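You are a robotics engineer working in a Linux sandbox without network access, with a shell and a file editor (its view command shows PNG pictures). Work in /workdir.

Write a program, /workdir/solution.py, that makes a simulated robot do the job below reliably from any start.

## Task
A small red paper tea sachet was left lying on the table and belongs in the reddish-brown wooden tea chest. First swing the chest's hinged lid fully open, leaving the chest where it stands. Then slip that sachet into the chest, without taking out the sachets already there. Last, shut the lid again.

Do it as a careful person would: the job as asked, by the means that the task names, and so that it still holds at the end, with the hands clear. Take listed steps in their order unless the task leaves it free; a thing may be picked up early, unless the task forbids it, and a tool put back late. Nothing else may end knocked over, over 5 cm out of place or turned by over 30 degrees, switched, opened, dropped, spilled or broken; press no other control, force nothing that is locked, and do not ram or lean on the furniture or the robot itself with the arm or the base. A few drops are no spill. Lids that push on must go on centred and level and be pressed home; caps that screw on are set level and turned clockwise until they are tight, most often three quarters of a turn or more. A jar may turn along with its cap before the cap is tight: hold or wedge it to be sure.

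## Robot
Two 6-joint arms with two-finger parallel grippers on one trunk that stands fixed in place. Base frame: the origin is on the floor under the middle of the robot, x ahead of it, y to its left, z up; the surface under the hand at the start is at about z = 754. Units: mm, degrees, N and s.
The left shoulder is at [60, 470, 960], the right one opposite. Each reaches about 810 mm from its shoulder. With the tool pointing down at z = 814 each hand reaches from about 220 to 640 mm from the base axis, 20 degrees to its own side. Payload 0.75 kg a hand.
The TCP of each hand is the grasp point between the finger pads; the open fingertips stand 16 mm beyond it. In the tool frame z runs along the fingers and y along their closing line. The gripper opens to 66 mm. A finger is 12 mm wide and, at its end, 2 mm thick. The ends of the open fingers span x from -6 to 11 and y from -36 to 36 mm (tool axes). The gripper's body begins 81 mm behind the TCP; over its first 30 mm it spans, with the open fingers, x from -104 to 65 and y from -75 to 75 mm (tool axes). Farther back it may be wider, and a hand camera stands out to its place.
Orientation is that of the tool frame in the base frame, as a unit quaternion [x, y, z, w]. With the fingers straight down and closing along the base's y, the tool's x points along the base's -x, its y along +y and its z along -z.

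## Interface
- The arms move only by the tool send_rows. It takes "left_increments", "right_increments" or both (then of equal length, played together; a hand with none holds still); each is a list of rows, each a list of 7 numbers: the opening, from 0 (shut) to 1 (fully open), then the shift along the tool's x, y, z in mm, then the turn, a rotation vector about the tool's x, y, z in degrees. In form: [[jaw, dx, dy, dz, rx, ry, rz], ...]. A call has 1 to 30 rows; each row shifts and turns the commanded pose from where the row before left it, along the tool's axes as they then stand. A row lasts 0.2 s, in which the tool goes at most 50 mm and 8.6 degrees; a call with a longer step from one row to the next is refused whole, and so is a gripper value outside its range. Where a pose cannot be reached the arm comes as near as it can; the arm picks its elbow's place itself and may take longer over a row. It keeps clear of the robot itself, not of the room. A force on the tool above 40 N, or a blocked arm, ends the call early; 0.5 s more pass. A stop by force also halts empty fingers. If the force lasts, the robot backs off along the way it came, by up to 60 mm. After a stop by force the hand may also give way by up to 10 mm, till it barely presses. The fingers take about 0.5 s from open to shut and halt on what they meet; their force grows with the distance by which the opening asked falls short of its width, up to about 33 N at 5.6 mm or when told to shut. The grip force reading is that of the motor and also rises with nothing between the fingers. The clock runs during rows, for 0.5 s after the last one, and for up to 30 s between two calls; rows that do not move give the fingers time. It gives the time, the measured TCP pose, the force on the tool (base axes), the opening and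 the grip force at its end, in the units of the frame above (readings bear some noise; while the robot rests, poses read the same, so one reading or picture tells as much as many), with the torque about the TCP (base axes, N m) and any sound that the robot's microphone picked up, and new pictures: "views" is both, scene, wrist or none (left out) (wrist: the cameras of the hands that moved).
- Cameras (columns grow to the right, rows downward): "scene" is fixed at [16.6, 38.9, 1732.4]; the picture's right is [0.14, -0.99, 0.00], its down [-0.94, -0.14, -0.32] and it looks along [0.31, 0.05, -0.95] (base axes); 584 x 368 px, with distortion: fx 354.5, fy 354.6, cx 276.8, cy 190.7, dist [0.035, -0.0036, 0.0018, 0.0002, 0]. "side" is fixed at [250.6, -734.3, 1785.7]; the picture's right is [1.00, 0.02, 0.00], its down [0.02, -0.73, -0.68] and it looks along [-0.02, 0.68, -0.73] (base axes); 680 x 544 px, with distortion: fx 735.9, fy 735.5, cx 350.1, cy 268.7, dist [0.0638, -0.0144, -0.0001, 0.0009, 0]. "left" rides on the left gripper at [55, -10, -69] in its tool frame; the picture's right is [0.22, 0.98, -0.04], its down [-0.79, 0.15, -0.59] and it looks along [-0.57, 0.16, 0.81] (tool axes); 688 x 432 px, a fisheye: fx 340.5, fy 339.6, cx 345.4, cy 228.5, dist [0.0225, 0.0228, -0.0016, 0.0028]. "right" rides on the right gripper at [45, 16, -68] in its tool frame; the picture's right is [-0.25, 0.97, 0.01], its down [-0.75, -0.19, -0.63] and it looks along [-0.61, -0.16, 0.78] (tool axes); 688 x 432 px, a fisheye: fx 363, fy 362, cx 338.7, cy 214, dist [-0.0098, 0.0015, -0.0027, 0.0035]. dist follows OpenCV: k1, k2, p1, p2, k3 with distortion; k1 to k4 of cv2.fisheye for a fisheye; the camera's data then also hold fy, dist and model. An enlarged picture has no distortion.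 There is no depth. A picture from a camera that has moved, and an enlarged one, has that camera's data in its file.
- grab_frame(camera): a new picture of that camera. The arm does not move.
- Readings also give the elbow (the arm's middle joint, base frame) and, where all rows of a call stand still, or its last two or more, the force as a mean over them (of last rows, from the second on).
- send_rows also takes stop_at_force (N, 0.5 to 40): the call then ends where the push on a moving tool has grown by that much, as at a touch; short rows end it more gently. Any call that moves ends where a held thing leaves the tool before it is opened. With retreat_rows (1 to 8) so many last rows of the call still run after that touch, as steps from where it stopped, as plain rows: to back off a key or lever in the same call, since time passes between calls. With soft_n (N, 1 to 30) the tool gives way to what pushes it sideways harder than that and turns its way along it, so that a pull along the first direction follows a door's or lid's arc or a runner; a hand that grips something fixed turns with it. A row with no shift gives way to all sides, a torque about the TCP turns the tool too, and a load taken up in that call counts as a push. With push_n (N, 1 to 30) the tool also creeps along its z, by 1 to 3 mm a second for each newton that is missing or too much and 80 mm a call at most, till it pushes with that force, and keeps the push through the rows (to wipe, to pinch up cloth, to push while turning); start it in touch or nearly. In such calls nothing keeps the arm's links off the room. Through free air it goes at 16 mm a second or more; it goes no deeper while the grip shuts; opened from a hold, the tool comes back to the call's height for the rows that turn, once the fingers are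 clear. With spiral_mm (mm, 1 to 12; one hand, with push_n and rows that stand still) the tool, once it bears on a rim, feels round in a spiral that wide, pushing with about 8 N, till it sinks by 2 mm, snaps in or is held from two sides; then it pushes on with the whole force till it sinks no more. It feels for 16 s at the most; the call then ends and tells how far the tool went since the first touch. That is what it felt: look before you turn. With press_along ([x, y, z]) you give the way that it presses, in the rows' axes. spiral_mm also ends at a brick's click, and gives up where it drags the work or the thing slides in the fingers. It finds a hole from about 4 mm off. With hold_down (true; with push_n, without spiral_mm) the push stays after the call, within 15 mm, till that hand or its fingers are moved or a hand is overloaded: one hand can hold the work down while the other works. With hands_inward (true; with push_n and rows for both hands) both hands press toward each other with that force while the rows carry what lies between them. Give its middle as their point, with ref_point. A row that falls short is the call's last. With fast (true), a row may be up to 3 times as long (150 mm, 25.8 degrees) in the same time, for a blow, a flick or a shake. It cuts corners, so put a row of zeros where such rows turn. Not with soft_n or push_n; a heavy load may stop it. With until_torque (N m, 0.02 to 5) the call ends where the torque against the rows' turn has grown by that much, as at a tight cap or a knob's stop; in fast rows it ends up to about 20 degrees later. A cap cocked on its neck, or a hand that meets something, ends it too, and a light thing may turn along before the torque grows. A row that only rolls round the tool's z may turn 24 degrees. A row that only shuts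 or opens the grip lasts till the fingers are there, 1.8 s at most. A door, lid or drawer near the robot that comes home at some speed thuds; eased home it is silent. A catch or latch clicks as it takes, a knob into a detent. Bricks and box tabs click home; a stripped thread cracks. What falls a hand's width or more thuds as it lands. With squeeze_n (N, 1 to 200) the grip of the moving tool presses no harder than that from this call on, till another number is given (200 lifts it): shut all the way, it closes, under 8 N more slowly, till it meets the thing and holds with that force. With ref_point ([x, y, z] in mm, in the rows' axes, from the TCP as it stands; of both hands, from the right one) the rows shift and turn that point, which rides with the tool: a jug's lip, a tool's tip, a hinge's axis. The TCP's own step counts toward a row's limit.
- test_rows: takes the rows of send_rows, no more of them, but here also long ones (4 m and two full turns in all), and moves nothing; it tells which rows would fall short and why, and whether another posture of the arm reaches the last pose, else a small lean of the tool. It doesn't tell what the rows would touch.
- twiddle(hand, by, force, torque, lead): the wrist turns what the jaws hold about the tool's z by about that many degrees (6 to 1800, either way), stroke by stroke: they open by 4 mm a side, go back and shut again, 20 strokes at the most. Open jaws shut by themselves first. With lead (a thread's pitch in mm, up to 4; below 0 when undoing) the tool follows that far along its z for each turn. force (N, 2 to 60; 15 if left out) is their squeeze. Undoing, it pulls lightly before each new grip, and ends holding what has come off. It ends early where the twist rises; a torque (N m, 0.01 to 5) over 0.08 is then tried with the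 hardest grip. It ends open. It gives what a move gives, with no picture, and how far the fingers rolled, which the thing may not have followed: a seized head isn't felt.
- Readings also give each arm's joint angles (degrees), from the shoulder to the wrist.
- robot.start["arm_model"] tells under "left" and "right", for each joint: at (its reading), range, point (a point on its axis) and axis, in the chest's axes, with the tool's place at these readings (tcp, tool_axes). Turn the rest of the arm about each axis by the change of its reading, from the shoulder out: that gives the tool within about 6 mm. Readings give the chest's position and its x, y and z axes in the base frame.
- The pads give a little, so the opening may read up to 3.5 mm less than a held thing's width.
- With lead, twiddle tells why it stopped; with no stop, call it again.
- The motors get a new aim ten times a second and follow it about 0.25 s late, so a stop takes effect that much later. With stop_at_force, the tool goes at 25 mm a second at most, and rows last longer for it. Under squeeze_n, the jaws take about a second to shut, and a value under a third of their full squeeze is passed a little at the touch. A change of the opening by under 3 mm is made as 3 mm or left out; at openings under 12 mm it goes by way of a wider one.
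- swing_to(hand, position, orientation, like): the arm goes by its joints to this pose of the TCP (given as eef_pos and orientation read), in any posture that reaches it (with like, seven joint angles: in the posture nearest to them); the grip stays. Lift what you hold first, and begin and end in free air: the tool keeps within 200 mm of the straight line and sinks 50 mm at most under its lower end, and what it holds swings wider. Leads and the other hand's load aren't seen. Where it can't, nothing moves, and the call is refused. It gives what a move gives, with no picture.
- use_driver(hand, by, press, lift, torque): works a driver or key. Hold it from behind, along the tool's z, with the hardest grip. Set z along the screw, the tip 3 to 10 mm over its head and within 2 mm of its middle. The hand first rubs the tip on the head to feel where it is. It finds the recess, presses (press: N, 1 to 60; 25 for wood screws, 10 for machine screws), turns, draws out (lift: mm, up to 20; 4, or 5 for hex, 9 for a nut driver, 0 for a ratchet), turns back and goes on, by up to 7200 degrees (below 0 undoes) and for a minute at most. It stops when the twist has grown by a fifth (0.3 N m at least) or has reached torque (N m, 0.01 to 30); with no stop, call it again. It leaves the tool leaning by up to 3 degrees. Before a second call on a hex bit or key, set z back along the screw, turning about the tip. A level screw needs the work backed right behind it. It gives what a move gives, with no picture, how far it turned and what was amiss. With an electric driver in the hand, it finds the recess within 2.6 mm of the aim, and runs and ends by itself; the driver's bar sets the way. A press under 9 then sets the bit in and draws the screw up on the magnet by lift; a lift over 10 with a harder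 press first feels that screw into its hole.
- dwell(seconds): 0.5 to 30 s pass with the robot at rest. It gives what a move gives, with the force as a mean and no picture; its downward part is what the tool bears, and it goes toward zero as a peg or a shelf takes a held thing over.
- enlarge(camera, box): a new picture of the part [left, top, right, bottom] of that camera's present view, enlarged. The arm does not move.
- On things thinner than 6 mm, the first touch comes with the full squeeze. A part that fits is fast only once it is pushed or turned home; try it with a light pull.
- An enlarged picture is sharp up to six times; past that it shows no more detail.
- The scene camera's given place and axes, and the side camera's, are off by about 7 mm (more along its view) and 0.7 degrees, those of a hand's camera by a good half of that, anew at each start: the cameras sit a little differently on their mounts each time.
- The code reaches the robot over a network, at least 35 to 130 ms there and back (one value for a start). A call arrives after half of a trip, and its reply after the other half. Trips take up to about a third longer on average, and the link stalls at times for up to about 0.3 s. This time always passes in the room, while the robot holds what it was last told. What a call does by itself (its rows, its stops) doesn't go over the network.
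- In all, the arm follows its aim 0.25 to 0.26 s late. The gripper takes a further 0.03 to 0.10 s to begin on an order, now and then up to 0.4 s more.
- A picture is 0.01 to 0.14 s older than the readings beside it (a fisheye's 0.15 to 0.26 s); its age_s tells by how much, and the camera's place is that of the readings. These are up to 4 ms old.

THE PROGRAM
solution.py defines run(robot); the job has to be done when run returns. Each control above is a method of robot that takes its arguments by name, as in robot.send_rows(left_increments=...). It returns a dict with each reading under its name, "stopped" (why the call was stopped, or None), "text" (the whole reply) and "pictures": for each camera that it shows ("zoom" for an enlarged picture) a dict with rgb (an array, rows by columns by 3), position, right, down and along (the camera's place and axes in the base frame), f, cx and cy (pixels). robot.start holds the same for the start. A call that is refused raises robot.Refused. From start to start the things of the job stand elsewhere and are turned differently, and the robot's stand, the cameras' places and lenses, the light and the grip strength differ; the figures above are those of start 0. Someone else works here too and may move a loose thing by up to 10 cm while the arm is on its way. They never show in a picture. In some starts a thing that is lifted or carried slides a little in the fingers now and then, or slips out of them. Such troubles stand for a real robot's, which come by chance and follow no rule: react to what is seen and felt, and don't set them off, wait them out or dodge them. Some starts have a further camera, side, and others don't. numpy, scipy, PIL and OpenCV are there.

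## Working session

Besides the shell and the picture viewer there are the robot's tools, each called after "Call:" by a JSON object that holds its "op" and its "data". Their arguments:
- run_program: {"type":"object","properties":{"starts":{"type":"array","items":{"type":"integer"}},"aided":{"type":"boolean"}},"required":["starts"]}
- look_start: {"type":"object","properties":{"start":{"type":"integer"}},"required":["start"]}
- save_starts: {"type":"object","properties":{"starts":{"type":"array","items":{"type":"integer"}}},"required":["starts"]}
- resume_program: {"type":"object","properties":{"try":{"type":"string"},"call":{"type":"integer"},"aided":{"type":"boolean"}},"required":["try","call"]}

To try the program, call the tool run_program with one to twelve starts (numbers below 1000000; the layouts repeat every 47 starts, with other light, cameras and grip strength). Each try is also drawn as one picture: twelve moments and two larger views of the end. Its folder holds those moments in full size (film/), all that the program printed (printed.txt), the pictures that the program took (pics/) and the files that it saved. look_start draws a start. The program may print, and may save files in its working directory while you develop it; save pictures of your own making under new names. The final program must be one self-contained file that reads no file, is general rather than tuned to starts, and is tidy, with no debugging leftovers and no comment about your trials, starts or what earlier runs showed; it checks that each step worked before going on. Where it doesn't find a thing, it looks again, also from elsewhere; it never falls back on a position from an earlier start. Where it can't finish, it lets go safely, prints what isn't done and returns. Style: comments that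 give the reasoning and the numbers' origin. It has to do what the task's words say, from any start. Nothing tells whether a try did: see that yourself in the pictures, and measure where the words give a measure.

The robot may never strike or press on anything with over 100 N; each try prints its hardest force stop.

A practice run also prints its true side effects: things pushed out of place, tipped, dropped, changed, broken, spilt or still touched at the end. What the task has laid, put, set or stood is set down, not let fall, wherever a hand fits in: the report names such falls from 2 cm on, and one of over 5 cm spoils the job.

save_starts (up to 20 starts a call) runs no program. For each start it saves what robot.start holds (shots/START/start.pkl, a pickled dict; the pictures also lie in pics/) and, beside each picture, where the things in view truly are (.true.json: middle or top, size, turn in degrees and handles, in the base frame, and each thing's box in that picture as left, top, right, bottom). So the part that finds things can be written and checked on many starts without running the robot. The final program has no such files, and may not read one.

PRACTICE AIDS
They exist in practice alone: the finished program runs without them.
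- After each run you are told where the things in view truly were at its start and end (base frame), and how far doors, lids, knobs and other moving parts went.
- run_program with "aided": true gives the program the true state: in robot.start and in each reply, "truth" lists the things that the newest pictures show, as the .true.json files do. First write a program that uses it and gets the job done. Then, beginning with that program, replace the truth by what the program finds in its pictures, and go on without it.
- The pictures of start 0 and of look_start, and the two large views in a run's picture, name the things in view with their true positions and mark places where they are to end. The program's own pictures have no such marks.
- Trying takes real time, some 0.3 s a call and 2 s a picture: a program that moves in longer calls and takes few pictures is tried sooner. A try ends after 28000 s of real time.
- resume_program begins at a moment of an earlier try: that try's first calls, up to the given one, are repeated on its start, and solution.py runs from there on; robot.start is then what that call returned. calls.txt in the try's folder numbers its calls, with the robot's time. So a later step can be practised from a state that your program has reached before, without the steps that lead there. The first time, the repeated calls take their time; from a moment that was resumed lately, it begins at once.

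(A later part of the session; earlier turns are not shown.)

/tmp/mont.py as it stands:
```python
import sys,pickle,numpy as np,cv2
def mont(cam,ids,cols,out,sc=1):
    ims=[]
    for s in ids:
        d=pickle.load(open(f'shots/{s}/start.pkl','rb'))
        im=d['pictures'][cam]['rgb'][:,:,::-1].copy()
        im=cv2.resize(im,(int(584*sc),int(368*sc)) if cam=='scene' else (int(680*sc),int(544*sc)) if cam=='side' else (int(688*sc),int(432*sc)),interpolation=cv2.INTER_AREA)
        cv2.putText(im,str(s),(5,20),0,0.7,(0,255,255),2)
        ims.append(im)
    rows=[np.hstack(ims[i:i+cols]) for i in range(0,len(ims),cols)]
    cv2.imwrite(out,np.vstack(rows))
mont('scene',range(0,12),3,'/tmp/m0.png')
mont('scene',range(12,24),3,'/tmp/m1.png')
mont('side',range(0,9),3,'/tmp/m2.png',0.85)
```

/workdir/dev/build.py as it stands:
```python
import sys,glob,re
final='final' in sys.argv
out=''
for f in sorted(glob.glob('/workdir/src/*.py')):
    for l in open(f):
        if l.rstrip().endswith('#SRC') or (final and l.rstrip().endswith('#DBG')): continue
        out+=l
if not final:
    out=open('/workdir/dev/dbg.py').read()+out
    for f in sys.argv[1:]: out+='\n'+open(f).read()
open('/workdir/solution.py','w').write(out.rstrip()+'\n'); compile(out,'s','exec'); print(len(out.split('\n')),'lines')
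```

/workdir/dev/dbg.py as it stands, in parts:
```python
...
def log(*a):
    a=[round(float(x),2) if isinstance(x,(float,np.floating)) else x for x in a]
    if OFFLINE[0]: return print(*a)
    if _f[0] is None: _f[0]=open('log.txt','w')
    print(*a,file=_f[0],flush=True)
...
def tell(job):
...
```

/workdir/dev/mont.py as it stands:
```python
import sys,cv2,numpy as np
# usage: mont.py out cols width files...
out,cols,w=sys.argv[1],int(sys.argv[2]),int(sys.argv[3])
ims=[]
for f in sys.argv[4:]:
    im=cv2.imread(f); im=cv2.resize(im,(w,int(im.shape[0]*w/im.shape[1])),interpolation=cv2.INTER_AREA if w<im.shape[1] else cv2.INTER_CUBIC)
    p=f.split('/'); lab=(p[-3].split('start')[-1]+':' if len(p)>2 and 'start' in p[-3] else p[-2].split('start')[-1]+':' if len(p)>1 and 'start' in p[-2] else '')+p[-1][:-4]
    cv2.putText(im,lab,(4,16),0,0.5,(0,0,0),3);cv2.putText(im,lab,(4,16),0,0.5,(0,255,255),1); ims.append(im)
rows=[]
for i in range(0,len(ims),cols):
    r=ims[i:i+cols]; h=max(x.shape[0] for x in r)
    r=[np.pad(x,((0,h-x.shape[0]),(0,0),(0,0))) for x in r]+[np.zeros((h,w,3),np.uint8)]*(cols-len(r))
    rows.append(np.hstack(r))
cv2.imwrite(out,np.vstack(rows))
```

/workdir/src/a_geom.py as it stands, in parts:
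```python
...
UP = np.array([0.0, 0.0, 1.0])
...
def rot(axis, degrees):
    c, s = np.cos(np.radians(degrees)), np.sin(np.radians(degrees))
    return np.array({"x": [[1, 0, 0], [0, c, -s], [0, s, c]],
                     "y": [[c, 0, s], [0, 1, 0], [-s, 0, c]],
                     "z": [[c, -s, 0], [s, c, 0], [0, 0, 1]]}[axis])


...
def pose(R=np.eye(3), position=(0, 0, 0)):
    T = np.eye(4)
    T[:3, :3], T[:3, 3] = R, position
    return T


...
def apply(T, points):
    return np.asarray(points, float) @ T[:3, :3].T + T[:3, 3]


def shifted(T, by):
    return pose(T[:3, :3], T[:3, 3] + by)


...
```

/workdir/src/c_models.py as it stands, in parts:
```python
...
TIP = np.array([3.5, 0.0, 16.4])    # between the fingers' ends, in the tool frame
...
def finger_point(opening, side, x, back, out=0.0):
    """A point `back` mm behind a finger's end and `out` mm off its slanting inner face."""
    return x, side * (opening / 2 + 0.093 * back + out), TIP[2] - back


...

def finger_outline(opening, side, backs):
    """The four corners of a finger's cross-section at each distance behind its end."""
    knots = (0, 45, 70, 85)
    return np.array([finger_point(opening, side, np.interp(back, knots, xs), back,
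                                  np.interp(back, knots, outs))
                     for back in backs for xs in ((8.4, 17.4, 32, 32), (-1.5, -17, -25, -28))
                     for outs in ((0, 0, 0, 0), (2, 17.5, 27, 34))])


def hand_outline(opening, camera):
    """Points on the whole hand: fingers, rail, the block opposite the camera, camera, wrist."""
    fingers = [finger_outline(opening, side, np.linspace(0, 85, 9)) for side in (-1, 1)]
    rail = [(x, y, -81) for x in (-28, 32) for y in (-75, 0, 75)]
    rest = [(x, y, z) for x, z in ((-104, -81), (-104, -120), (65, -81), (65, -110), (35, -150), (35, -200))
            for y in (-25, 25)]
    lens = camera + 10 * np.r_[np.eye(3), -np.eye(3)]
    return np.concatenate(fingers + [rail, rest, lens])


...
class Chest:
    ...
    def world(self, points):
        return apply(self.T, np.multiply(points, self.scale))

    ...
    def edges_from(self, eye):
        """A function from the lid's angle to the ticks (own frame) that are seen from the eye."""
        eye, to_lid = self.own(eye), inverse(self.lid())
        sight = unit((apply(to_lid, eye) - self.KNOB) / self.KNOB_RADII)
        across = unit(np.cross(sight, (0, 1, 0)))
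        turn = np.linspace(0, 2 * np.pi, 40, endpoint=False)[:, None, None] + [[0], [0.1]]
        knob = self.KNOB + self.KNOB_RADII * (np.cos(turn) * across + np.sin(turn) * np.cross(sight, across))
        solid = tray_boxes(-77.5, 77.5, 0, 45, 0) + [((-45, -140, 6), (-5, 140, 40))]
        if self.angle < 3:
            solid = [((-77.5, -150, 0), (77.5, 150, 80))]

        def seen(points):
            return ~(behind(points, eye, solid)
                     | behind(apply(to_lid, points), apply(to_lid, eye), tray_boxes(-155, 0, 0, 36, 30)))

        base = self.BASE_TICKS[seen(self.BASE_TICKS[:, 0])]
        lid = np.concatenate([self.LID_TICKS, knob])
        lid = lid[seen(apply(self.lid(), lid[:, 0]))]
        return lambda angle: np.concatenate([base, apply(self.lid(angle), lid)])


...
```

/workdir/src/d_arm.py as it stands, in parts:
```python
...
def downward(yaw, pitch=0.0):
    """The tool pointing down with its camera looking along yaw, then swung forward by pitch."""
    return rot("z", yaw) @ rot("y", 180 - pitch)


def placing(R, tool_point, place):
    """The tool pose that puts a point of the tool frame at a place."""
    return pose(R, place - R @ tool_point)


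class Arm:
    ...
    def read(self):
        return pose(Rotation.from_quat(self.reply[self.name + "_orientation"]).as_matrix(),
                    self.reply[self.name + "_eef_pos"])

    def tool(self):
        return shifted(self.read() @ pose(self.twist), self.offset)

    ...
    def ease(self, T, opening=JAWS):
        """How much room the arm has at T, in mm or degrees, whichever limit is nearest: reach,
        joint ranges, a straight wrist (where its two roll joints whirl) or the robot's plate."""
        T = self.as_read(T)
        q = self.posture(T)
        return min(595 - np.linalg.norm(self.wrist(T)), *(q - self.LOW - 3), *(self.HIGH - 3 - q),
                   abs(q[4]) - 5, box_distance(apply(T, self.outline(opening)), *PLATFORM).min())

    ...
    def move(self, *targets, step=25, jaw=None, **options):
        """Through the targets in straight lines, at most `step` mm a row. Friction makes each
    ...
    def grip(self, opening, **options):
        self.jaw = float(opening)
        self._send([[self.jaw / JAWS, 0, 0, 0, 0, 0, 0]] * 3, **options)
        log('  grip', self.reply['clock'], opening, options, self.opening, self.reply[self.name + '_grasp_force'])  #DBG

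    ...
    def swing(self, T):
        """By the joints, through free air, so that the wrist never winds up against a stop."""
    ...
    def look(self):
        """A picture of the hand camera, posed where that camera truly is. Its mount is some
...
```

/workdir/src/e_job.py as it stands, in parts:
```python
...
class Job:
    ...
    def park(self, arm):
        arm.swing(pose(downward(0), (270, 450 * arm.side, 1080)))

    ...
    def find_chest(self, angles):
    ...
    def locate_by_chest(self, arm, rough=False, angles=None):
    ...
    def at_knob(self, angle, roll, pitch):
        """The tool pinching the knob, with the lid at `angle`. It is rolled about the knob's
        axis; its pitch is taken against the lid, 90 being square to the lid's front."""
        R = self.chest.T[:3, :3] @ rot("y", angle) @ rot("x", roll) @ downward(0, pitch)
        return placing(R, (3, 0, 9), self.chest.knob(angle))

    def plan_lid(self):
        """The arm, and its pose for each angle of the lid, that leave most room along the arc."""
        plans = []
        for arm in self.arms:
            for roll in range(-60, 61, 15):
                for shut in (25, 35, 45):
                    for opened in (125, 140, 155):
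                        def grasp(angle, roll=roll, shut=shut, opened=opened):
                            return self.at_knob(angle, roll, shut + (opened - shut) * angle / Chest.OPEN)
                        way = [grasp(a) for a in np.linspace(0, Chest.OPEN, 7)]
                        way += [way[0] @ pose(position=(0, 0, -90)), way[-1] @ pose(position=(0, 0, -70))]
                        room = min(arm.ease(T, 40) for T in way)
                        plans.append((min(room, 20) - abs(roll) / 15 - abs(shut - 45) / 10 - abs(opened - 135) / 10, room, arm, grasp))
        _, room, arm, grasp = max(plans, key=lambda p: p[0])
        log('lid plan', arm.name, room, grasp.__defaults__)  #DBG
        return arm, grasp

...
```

View /workdir/runs/011_start7/film.png

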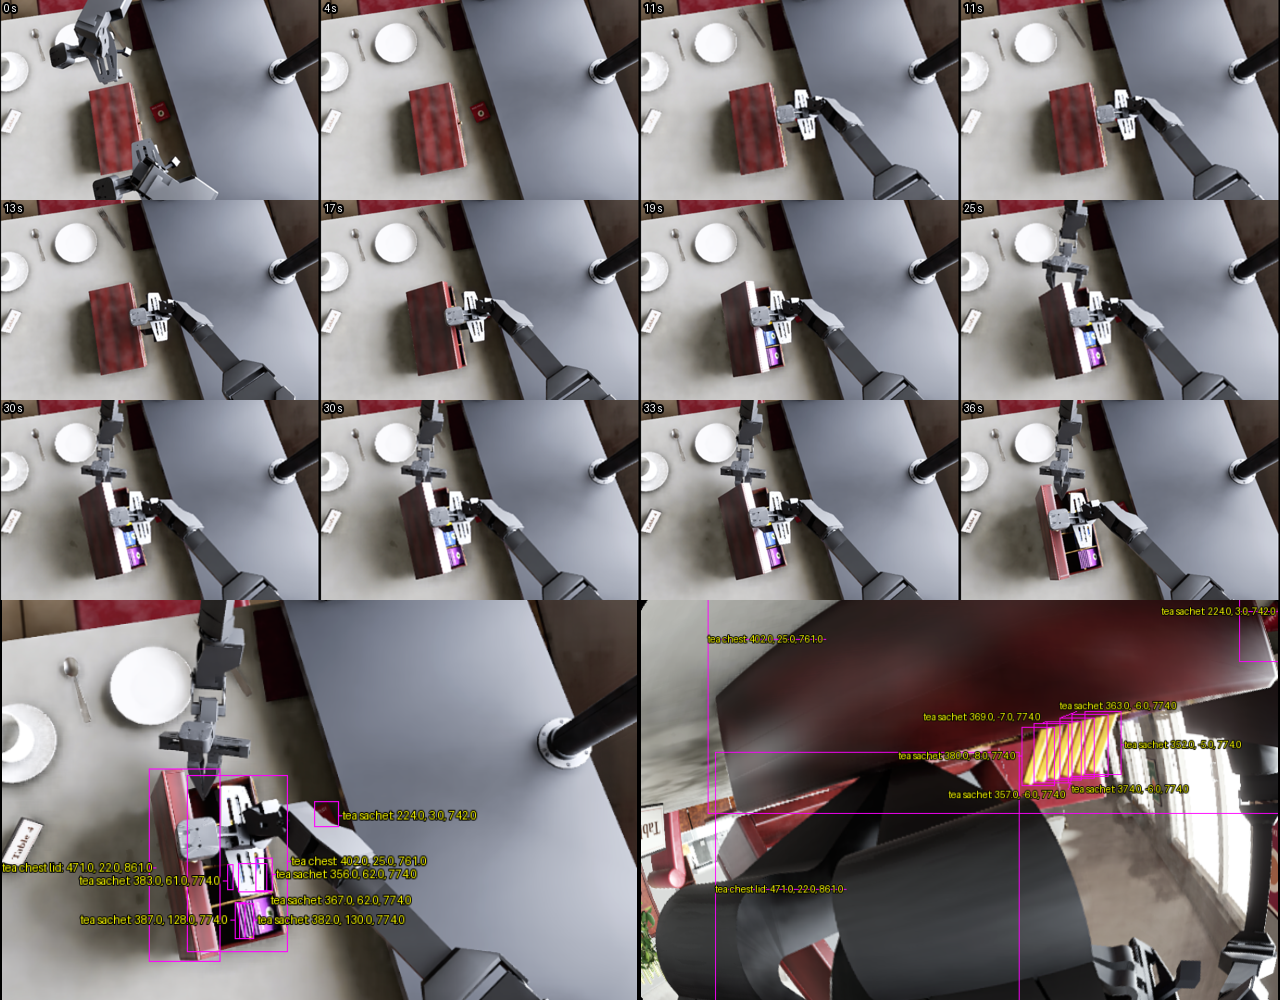

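```bash
cd /workdir && rm -f /tmp/m.png; ls runs/011_start1 runs/011_start9 | tr '\n' ' '; python3 dev/mont.py /tmp/m.png 3 600 runs/011_start1/fit0[3-6]*.jpg runs/011_start9/fit0[38]*.jpg runs/010_start1/fit{06,08,10}*.jpg; grep -v '\[fit' runs/011_start1/log.txt | grep -E 'move|sight' | tail -15 | cut -c1-170
```

```text
runs/011_start1: calls.txt film film.png fit01_chest.jpg fit02_chest.jpg fit03_chest.jpg fit04_chest.jpg fit05_chest.jpg fit06_chest.jpg log.txt pics printed.txt solution.py  runs/011_start9: calls.txt film film.png fit01_chest.jpg fit02_chest.jpg fit03_chest.jpg fit04_chest.jpg fit05_chest.jpg fit06_chest.jpg fit07_chest.jpg fit08_chest.jpg fit09_chest.jpg fit10_chest.jpg fit11_chest.jpg fit12_chest.jpg fit13_chest.jpg fit14_chest.jpg fit15_chest.jpg fit16_chest.jpg log.txt pics printed.txt solution.py   sight chest [-2.1  0.7  1. ] [ 0.2 -0.  -0.1] angle -0.12 share 0.81
  move l 13.6 [338.7 211.6 816.1] err [-0.6 -4.1  0.1] [ 0.6  0.5 -0.6] F [-6.3, 6.7, 5.5] op 45.0 q [ 61.  24. 129. -85.  40. 141.]
   TRUTH chest moved [0. 0. 0. 0.] lid -0.0 tilt 0
  move l 18.0 [359.6 214.6 882.9] err [-1.3  0.6 -4.7] [-0.1  0.9  0.2] F [-0.7, 0.1, -13.4] op 12.6 q [ 58.  14. 127. -73.  41. 121.]
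   TRUTH chest moved [ 2.   0.   0.  -0.6] lid 23.0 tilt 0
  move l 19.8 [401.9 220.4 930.8] err [-1.7 -0.2 -6.3] [-0.6  0.8  0.4] F [-0.4, -1.9, -11.2] op 12.9 q [ 52.  10. 120. -65.  41. 105.]
   TRUTH chest moved [8. 3. 0. 0.] lid 44.0 tilt 0
  move r 23.9 [443.2  44.1 889.9] err [-0.7  0.1 -3.6] [-0.2  0.4 -0.2] F [-8.5, -10.7, 6.4] op 66.0 q [ 47.  40.  83.  75.  18. -87.]
  sight chest [-13.8  -4.8  -6. ] [-3.4  0.6 -2.1] angle 45.68 share 0.64
  move r 25.6 [461.7  89.6 830.4] err [-1.4 -0.9 -3.7] [0.1 0.6 0.2] F [-10.6, -11.4, 8.4] op 66.0 q [ 49.  55.  64.  60.  14. -68.]
  sight chest [-3.2 -1.2  1.1] [-0.2  0.4 -0.1] angle 45.92 share 0.58
  move r 29.9 [461.7  89.6 805.4] err [-0.5  1.5  1.2] [-0.1 -0.2  0. ] F [-9.2, -8.0, 12.3] op 0.0 q [ 49.  59.  62.  70.  13. -78.]
   TRUTH chest moved [10.   7.   0.   1.1] lid 44.7 tilt 0
  move l 34.3 [456.7 228.  957.4] err [-1.7  0.9 -1.3] [-0.3  0.5 -0.2] F [-13.2, 8.8, 1.0] op 12.3 q [ 44.  11. 112. -60.  39.  92.]
   TRUTH chest moved [18.   5.   0.  -0.6] lid 64.5 tilt 0
```

View /tmp/m.png

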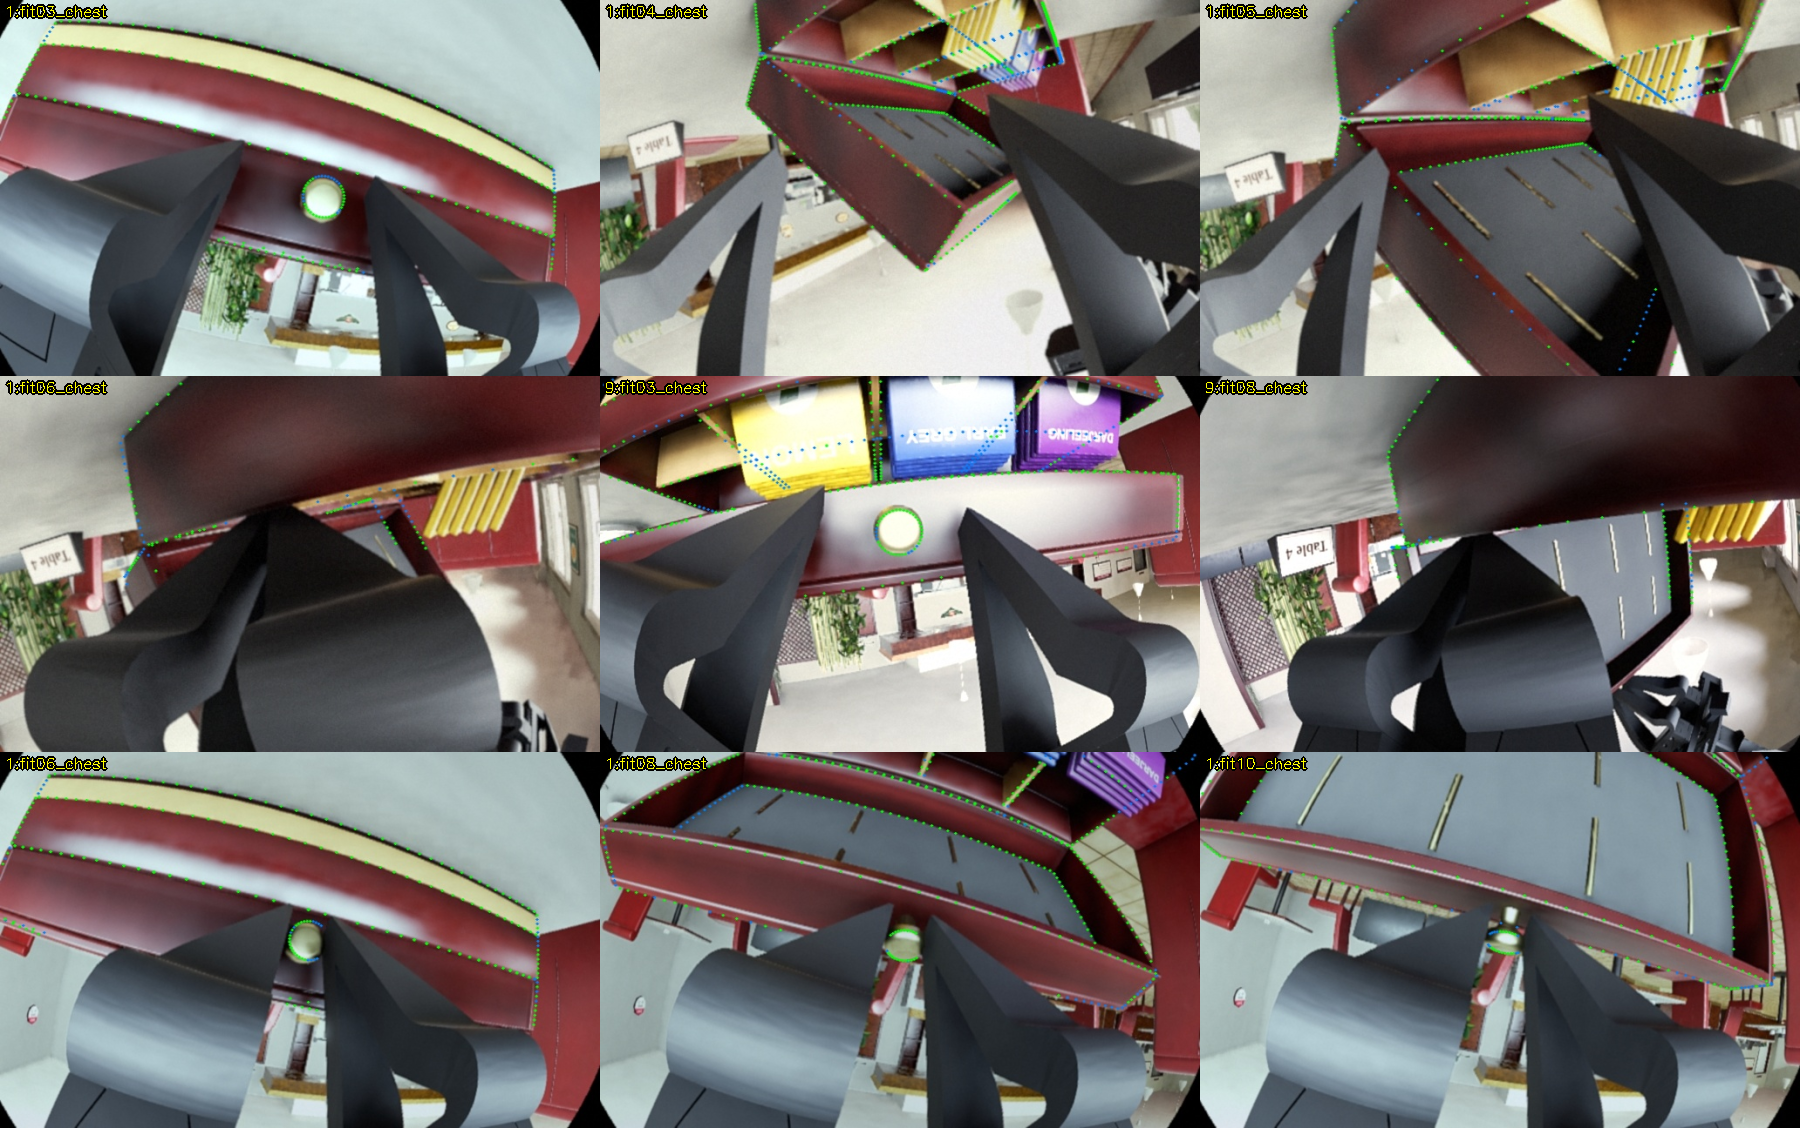

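```bash
cd /workdir && cp src/e_job.py dev/e_job_holder.py && python3 - <<'E'
s=open('src/c_models.py').read()
s=s.replace("[((-45, -140, 6), (-5, 140, 40))]","[((-55, -68, 6), (-8, 141, 62))]")
open('src/c_models.py','w').write(s)
s=open('src/e_job.py').read()
a=s.index('    def plan_lid')
s=s[:a]+'''    def against_lid(self, angle, outside, depth, turn, pitch):
        chest = self.chest
        R, lid = downward(chest.yaw + turn, pitch), chest.T[:3, :3] @ rot("y", angle)
        fingers = np.concatenate([finger_outline(0, side, np.arange(0, 70, 2.0)) for side in (-1, 1)])
        along, _, across = ((fingers - TIP) @ R.T @ lid).T
        along = along + depth
        touching = np.argmin(np.where(along > 0, across, np.inf) if outside else np.where((along > 0) & (along < 6), -across, np.inf))
        edge = chest.world(apply(chest.lid(angle), (-155, 0, 36 * outside)))
        return placing(R, fingers[touching] * (1, 0, 1), edge + lid[:, 0] * along[touching] - lid[:, 2] * (lid[:, 2] @ R[:, 1]) * fingers[touching][1] - lid[:, 0] * (lid[:, 0] @ R[:, 1]) * fingers[touching][1])

    def best_plan(self, choices, way, cost):
        plans = [(min(arm.ease(T, 40) for T in poses), arm, choice) for choice in choices for poses in [way(*choice)] for arm in self.arms[:1]]
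        room, arm, choice = max(plans, key=lambda p: min(p[0], 15) - cost(*p[2]))
        log('plan', arm.name, room, choice)  #DBG
        return arm, choice

    def lift_lid(self):
        chest = self.chest
        def way(roll, pitch):
            return [drawn_back(self.at_knob(0, roll, pitch), 90), self.at_knob(0, roll, pitch), self.at_knob(35, roll, pitch + 35)]
        arm, (roll, pitch) = self.best_plan(product(range(-60, 61, 15), (25, 35, 45, 55)), way, lambda roll, pitch: abs(roll) / 15 + abs(pitch - 45) / 10)
        first = drawn_back(self.at_knob(10, roll, pitch), 90)
        arm.swing(shifted(first, max(0, 990 - first[2, 3]) * UP))
        arm.move(first, jaw=45)
        self.locate_by_chest(arm, True, [0, 5, 10, 15, 20, 25])
        grasp = lambda angle: self.at_knob(angle, roll, pitch + angle)
        arm.move(drawn_back(grasp(chest.angle), 35))
        self.locate_by_chest(arm)
        arm.move(grasp(chest.angle), step=10)
        tell(self)  #DBG
        arm.grip(0, squeeze_n=25)
        arm.move(*[shifted(grasp(a), 4 * UP) for a in np.linspace(chest.angle, 35, 7)[1:]])
        chest.angle = 34
        arm.grip(45)
        arm.move(drawn_back(arm.tool(), 45))
        self.locate_by_chest(arm, True)
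        tell(self)  #DBG

    def push_lid(self, shut):
        chest = self.chest
        start, goal = chest.angle, 0 if shut else 92

        def touch(angle, turn, low, high):
            depth = np.interp(angle, (45, 92), (35, 20)) if shut else np.interp(angle, (33, 65, 92), (28, 16, 24))
            return self.against_lid(angle, shut, depth, turn, np.interp(angle, (0 if shut else start, 92), (low, high)))

        def way(*choice):
            first = touch(start + (7 if shut else -7), *choice)
            return [shifted(first, -50 * (chest.T @ chest.lid(start))[:3, 0])] + [touch(a, *choice) for a in np.linspace(start, goal, 4)]

        arm, choice = self.best_plan(product(range(-80, 41, 20), (25, 40, 55), (20, 30, 40, 50, 60)), way, lambda turn, low, high: abs(turn) / 30 + abs(low - (25 if shut else 55)) / 15 + (np.sin(np.radians(high)) * np.cos(np.radians(turn)) / .4) ** 3)
        first = way(*choice)[0]
        arm.move(shifted(first, -60 * shut * chest.T[:3, 0]))
        self.locate_by_chest(arm, True)
        arm.grip(0)
        arm.move(first, touch(start + (7 if shut else -7), *choice), step=15)
        at = start + (7 if shut else -7)
        for to in ((80, 65, 45, 20, 0, -4) if shut else (50, 65, 80, 90, 94)):
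            arm.move(*[touch(a, *choice) for a in np.linspace(at, to, 2 + int(abs(to - at) / 4))[1:]])
            at = to
            log(' to', to); tell(self)  #DBG
        chest.angle = goal
        arm.move(shifted(arm.tool(), 40 * UP if shut else -40 * chest.T[:3, 0]), shifted(arm.tool(), 60 * UP - 60 * chest.T[:3, 0]))
        arm.grip(66)
        tell(self)
        self.locate_by_chest(arm, True, None if shut else [80, 86, 92])


def drawn_back(T, mm):
    return T @ pose(position=(0, 0, -mm))


from itertools import product
def run(robot):
    job = Job(robot)
    for arm in job.arms:
        job.park(arm)
        arm.look()
    try:
        job.find_chest((0, 7, 14, 21))
        job.lift_lid()
        job.push_lid(False)
        job.push_lid(True)
    except (Setback, robot.Refused) as e: print(e)
'''
open('src/e_job.py','w').write(s)
s=open('src/c_models.py').read()
a=s.index('def finger_outline'); b=s.index('def hand_outline')
s=s[:a]+'''def finger_outline(opening, side, backs):
    """The four corners of a finger's cross-section at each distance behind its end."""
    knots, backs = (0, 45, 70, 85), np.asarray(backs, float)
    return np.hstack([finger_point(opening, side, np.interp(backs, knots, xs), backs,
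                                   np.interp(backs, knots, outs))
                      for xs in ((8.4, 17.4, 32, 32), (-1.5, -17, -25, -28))
                      for outs in ((0, 0, 0, 0), (2, 17.5, 27, 34))]).T


'''+s[b:]
open('src/c_models.py','w').write(s)
E
python3 dev/build.py
cat > dev/lg <<'E'
#!/bin/bash
# lg RUN PATTERN
for d in /workdir/runs/$(printf %03d $1)_start*; do echo "== ${d##*_}"; grep -E "$2" $d/log.txt | cut -c1-${3:-170} | sed -z 's/\n   TRUTH chest moved/ T/g; s/ tilt 0//g; s/  */ /g'; done
E
chmod +x dev/lg
```

```text
853 lines
```

Call:
{"op": "run_program", "data": {"starts": [1,7,8,9], "aided": true}}

```text
start 1: the program ran to its end; ended at 53 s after 57 calls; force stops 0; side effects: none; picture: runs/012_start1/film.png
truly, at the start (base frame, mm): tea chest lid middle [446.0, 225.0, 815.0], turned to -0.0 degrees (shut 0.0, open 92.0); tea sachet middle [282.0, 7.0, 748.0], turned -33.0 degrees; tea chest middle [446.0, 225.0, 767.0], turned -83.0 degrees; napkin middle [283.0, -293.0, 746.0], its own corners [[324.0, -195.0, 746.0], [323.0, -196.0, 747.0], [332.0, -384.0, 747.0], [334.0, -384.0, 746.0]], 52% lying open; bread plate middle [499.0, -249.0, 756.0], turned 139.0 degrees; fork middle [399.0, -302.0, 752.0], turned -79.0 degrees
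truly, at the end (base frame, mm): tea chest lid middle [448.0, 225.0, 815.0], turned to -0.0 degrees (shut 0.0, open 92.0); tea sachet middle [282.0, 7.0, 748.0], turned -33.0 degrees; tea chest middle [448.0, 225.0, 767.0], turned -83.0 degrees; napkin middle [283.0, -293.0, 746.0], its own corners [[324.0, -195.0, 746.0], [323.0, -196.0, 747.0], [332.0, -384.0, 747.0], [334.0, -384.0, 746.0]], 52% lying open; fork middle [399.0, -302.0, 752.0], turned -79.0 degrees; bread plate middle [499.0, -249.0, 756.0], turned 139.0 degrees
truly, parts that move: tea chest lid turns from 0 (shut) to 92 (open) degrees: -0 at the start, -0 to 90.3 on the way, -0 at the end

start 7: the program ran to its end; ended at 56 s after 57 calls; force stops 0; side effects: tea chest was pushed out of place; picture: runs/012_start7/film.png
truly, at the start (base frame, mm): tea chest lid middle [385.0, 22.0, 817.0], turned to 7.6 degrees (shut 0.0, open 92.0); tea sachet middle [224.0, 3.0, 742.0], turned -172.0 degrees; tea chest middle [382.0, 22.0, 761.0], turned -96.0 degrees; bread plate middle [454.0, -339.0, 751.0], turned 84.0 degrees; fork middle [309.0, -364.0, 746.0], turned -73.0 degrees; napkin middle [197.0, -342.0, 741.0], its own corners [[255.0, -253.0, 741.0], [255.0, -254.0, 742.0], [228.0, -440.0, 742.0], [230.0, -440.0, 741.0]], 52% lying open
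truly, at the end (base frame, mm): tea chest lid middle [443.0, 17.0, 808.0], turned to -0.0 degrees (shut 0.0, open 92.0); tea sachet middle [224.0, 3.0, 742.0], turned -172.0 degrees; tea chest top [443.0, 17.0, 746.0], turned -95.0 degrees; tea chest middle [443.0, 17.0, 761.0], turned -95.0 degrees; fork middle [309.0, -364.0, 746.0], turned -73.0 degrees; napkin middle [197.0, -342.0, 741.0], its own corners [[255.0, -253.0, 741.0], [255.0, -254.0, 742.0], [228.0, -440.0, 742.0], [230.0, -440.0, 741.0]], 52% lying open; bread plate middle [454.0, -339.0, 751.0], turned 84.0 degrees; table number middle [745.0, -117.0, 765.0], turned -129.0 degrees
truly, parts that move: tea chest lid turns from 0 (shut) to 92 (open) degrees: 7.6 at the start, -0 to 68 on the way, -0 at the end

start 8: the program ran to its end; ended at 54 s after 57 calls; force stops 0; side effects: tea chest was pushed out of place; picture: runs/012_start8/film.png
truly, at the start (base frame, mm): tea chest lid middle [489.0, 326.0, 826.0], turned to 12.4 degrees (shut 0.0, open 92.0); tea sachet middle [353.0, 129.0, 744.0], turned -61.0 degrees; tea sachet middle [435.0, 431.0, 776.0], turned -91.0 degrees; tea sachet middle [434.0, 361.0, 776.0], turned -91.0 degrees; tea sachet middle [432.0, 293.0, 776.0], turned -91.0 degrees; fork middle [420.0, -226.0, 748.0], turned -98.0 degrees; napkin middle [304.0, -236.0, 742.0], its own corners [[348.0, -140.0, 742.0], [348.0, -141.0, 743.0], [348.0, -329.0, 743.0], [350.0, -329.0, 742.0]], 52% lying open; tea chest middle [482.0, 326.0, 763.0], turned -91.0 degrees; bread plate middle [584.0, -180.0, 752.0], turned 76.0 degrees
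truly, at the end (base frame, mm): tea chest lid middle [553.0, 314.0, 810.0], turned to -0.0 degrees (shut 0.0, open 92.0); tea sachet middle [353.0, 129.0, 744.0], turned -61.0 degrees; tea chest top [553.0, 314.0, 747.0], turned -78.0 degrees; tea sachet middle [497.0, 338.0, 776.0], turned -78.0 degrees; tea sachet middle [512.0, 271.0, 776.0], turned -78.0 degrees; tea sachet middle [482.0, 406.0, 776.0], turned -78.0 degrees; tea chest middle [553.0, 314.0, 763.0], turned -78.0 degrees; napkin middle [304.0, -236.0, 742.0], its own corners [[348.0, -140.0, 742.0], [348.0, -141.0, 743.0], [348.0, -329.0, 743.0], [350.0, -329.0, 742.0]], 52% lying open; fork middle [420.0, -226.0, 748.0], turned -98.0 degrees
truly, parts that move: tea chest lid turns from 0 (shut) to 92 (open) degrees: 12.4 at the start, -0 to 64.8 on the way, -0 at the end

start 9: the program ran to its end; ended at 35 s after 37 calls; force stops 0; side effects: none; picture: runs/012_start9/film.png
truly, at the start (base frame, mm): tea chest lid middle [602.0, 63.0, 840.0], turned to 15.4 degrees (shut 0.0, open 92.0); tea sachet middle [437.0, -25.0, 749.0], turned -112.0 degrees; napkin middle [315.0, -335.0, 747.0], its own corners [[364.0, -241.0, 747.0], [364.0, -242.0, 748.0], [355.0, -430.0, 747.0], [358.0, -430.0, 747.0]], 52% lying open; fork middle [410.0, -287.0, 752.0], turned -78.0 degrees; tea sachet middle [551.0, 12.0, 783.0], turned -76.0 degrees; tea sachet middle [533.0, 83.0, 783.0], turned -76.0 degrees; tea sachet middle [514.0, 156.0, 783.0], turned -76.0 degrees
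truly, at the end (base frame, mm): tea chest lid middle [659.0, 69.0, 855.0], turned to 28.1 degrees (shut 0.0, open 92.0); tea sachet middle [437.0, -25.0, 749.0], turned -112.0 degrees; tea chest top [637.0, 66.0, 752.0], turned -82.0 degrees; tea sachet middle [614.0, 26.0, 783.0], turned -82.0 degrees; tea sachet middle [604.0, 98.0, 783.0], turned -82.0 degrees; tea sachet middle [608.0, 24.0, 783.0], turned -82.0 degrees; tea sachet middle [610.0, 100.0, 783.0], turned -82.0 degrees; tea sachet middle [602.0, 24.0, 783.0], turned -82.0 degrees; tea sachet middle [598.0, 99.0, 783.0], turned -82.0 degrees; tea sachet middle [592.0, 98.0, 783.0], turned -82.0 degrees; tea sachet middle [596.0, 23.0, 783.0], turned -82.0 degrees; tea sachet middle [586.0, 96.0, 783.0], turned -82.0 degrees; tea sachet middle [590.0, 23.0, 783.0], turned -82.0 degrees; tea sachet middle [580.0, 95.0, 783.0], turned -82.0 degrees; tea chest middle [637.0, 66.0, 769.0], turned -82.0 degrees; tea sachet middle [588.0, 170.0, 783.0], turned -82.0 degrees
truly, parts that move: tea chest lid turns from 0 (shut) to 92 (open) degrees: 15.4 at the start, 15.4 to 33.8 on the way, 28.1 at the end
the hand camera does not show the chest where it was
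```

```bash
cd /workdir && dev/lg 12 'TRUTH|plan|STOP|^ to'
```

```text
== start1
plan left 34.7 (0, 45) T [0. 0. 0. 0.] lid -0.0 T [-1. 1. 0. 0.] lid 33.7
plan left 33.22 (0, 55, 20)
 to 50 T [-1. 1. 0. 0.] lid 47.1
 to 65 T [-1. 1. 0. 0.] lid 61.6
 to 80 T [2. 0. 0. 0.] lid 75.4
 to 90 T [2. 0. 0. 0.] lid 86.2
 to 94 T [2. 0. 0. 0.] lid 90.3 T [2. 0. 0. 0.] lid 90.3
plan left 30.65 (0, 25, 20)
 to 80 T [2. 0. 0. 0.] lid 80.4
 to 65 T [2. 0. 0. 0.] lid 66.2
 to 45 T [2. 0. 0. 0.] lid 46.2
 to 20 T [2. 0. 0. 0.] lid 21.4
 to 0 T [2. 0. 0. 0.] lid 0.5
 to -4 T [2. 0. 0. 0.] lid -0.0 T [2. 0. 0. 0.] lid -0.0
== start7
plan left 14.15 (0, 45) T [0. 0. 0. 0.] lid 7.6 T [1. 0. 0. 0.6] lid 34.9
plan left 22.16 (0, 55, 20)
 to 50 T [1. 0. 0. 0.6] lid 46.8
 to 65 T [1. 0. 0. 0.6] lid 62.6
 to 80 T [27. -2. 0. -0.1] lid 67.6
 to 90 T [52. -5. 0. -0.1] lid 67.8
 to 94 T [62. -6. 0. 0.6] lid 67.9 T [62. -6. 0. 0.6] lid 68.0
plan left 21.15 (-60, 25, 40)
 to 80 T [62. -6. 0. 0.6] lid 68.0
 to 65 T [62. -6. 0. 0.6] lid 64.3
 to 45 T [62. -6. 0. 0.6] lid 44.8
 to 20 T [62. -5. 0. 0.6] lid 19.7
 to 0 T [62. -5. 0. 0.6] lid -0.0
 to -4 T [62. -6. 0. 0.6] lid -0.0 T [61. -5. 0. 0.6] lid -0.0
== start8
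plan left 16.4 (0, 45) T [0. 0. 0. 0.] lid 12.4 T [ 1. -2. 0. 0.6] lid 33.7
plan left 32.45 (20, 55, 20)
 to 50 T [ 6. -2. 0. 1.7] lid 44.7
 to 65 T [12. -1. 0. 2.9] lid 57.9
 to 80 T [34. 1. 0. 6.3] lid 63.8
 to 90 T [57. 4. 0. 11.5] lid 64.7
 to 94 T [66. 6. 0. 13.8] lid 64.8 T [66. 6. 0. 13.8] lid 64.8
plan left 20.37 (0, 25, 20)
 to 80 T [66. 6. 0. 13.8] lid 64.8
 to 65 T [66. 6. 0. 13.8] lid 63.6
 to 45 T [66. 6. 0. 13.8] lid 44.7
 to 20 T [66. 6. 0. 13.8] lid 18.5
 to 0 T [66. 6. 0. 13.8] lid -0.0
 to -4 T [67. 6. 0. 13.8] lid -0.0 T [67. 6. 0. 13.8] lid -0.0
== start9
plan left 15.22 (0, 45) T [0. 0. 0. 0.] lid 15.4 T [ 1. -1. 0. 0.6] lid 33.8
plan left 16.4 (-60, 25, 60)
 to 50 T [37. -5. 0. -4.7] lid 26.9
 to 65 T [47. -3. 0. -5.8] lid 28.1
 to 80 T [47. -3. 0. -5.8] lid 28.1
 to 90 T [47. -3. 0. -5.8] lid 28.1
 to 94 T [47. -3. 0. -5.8] lid 28.1 T [47. -3. 0. -5.8] lid 28.1
```

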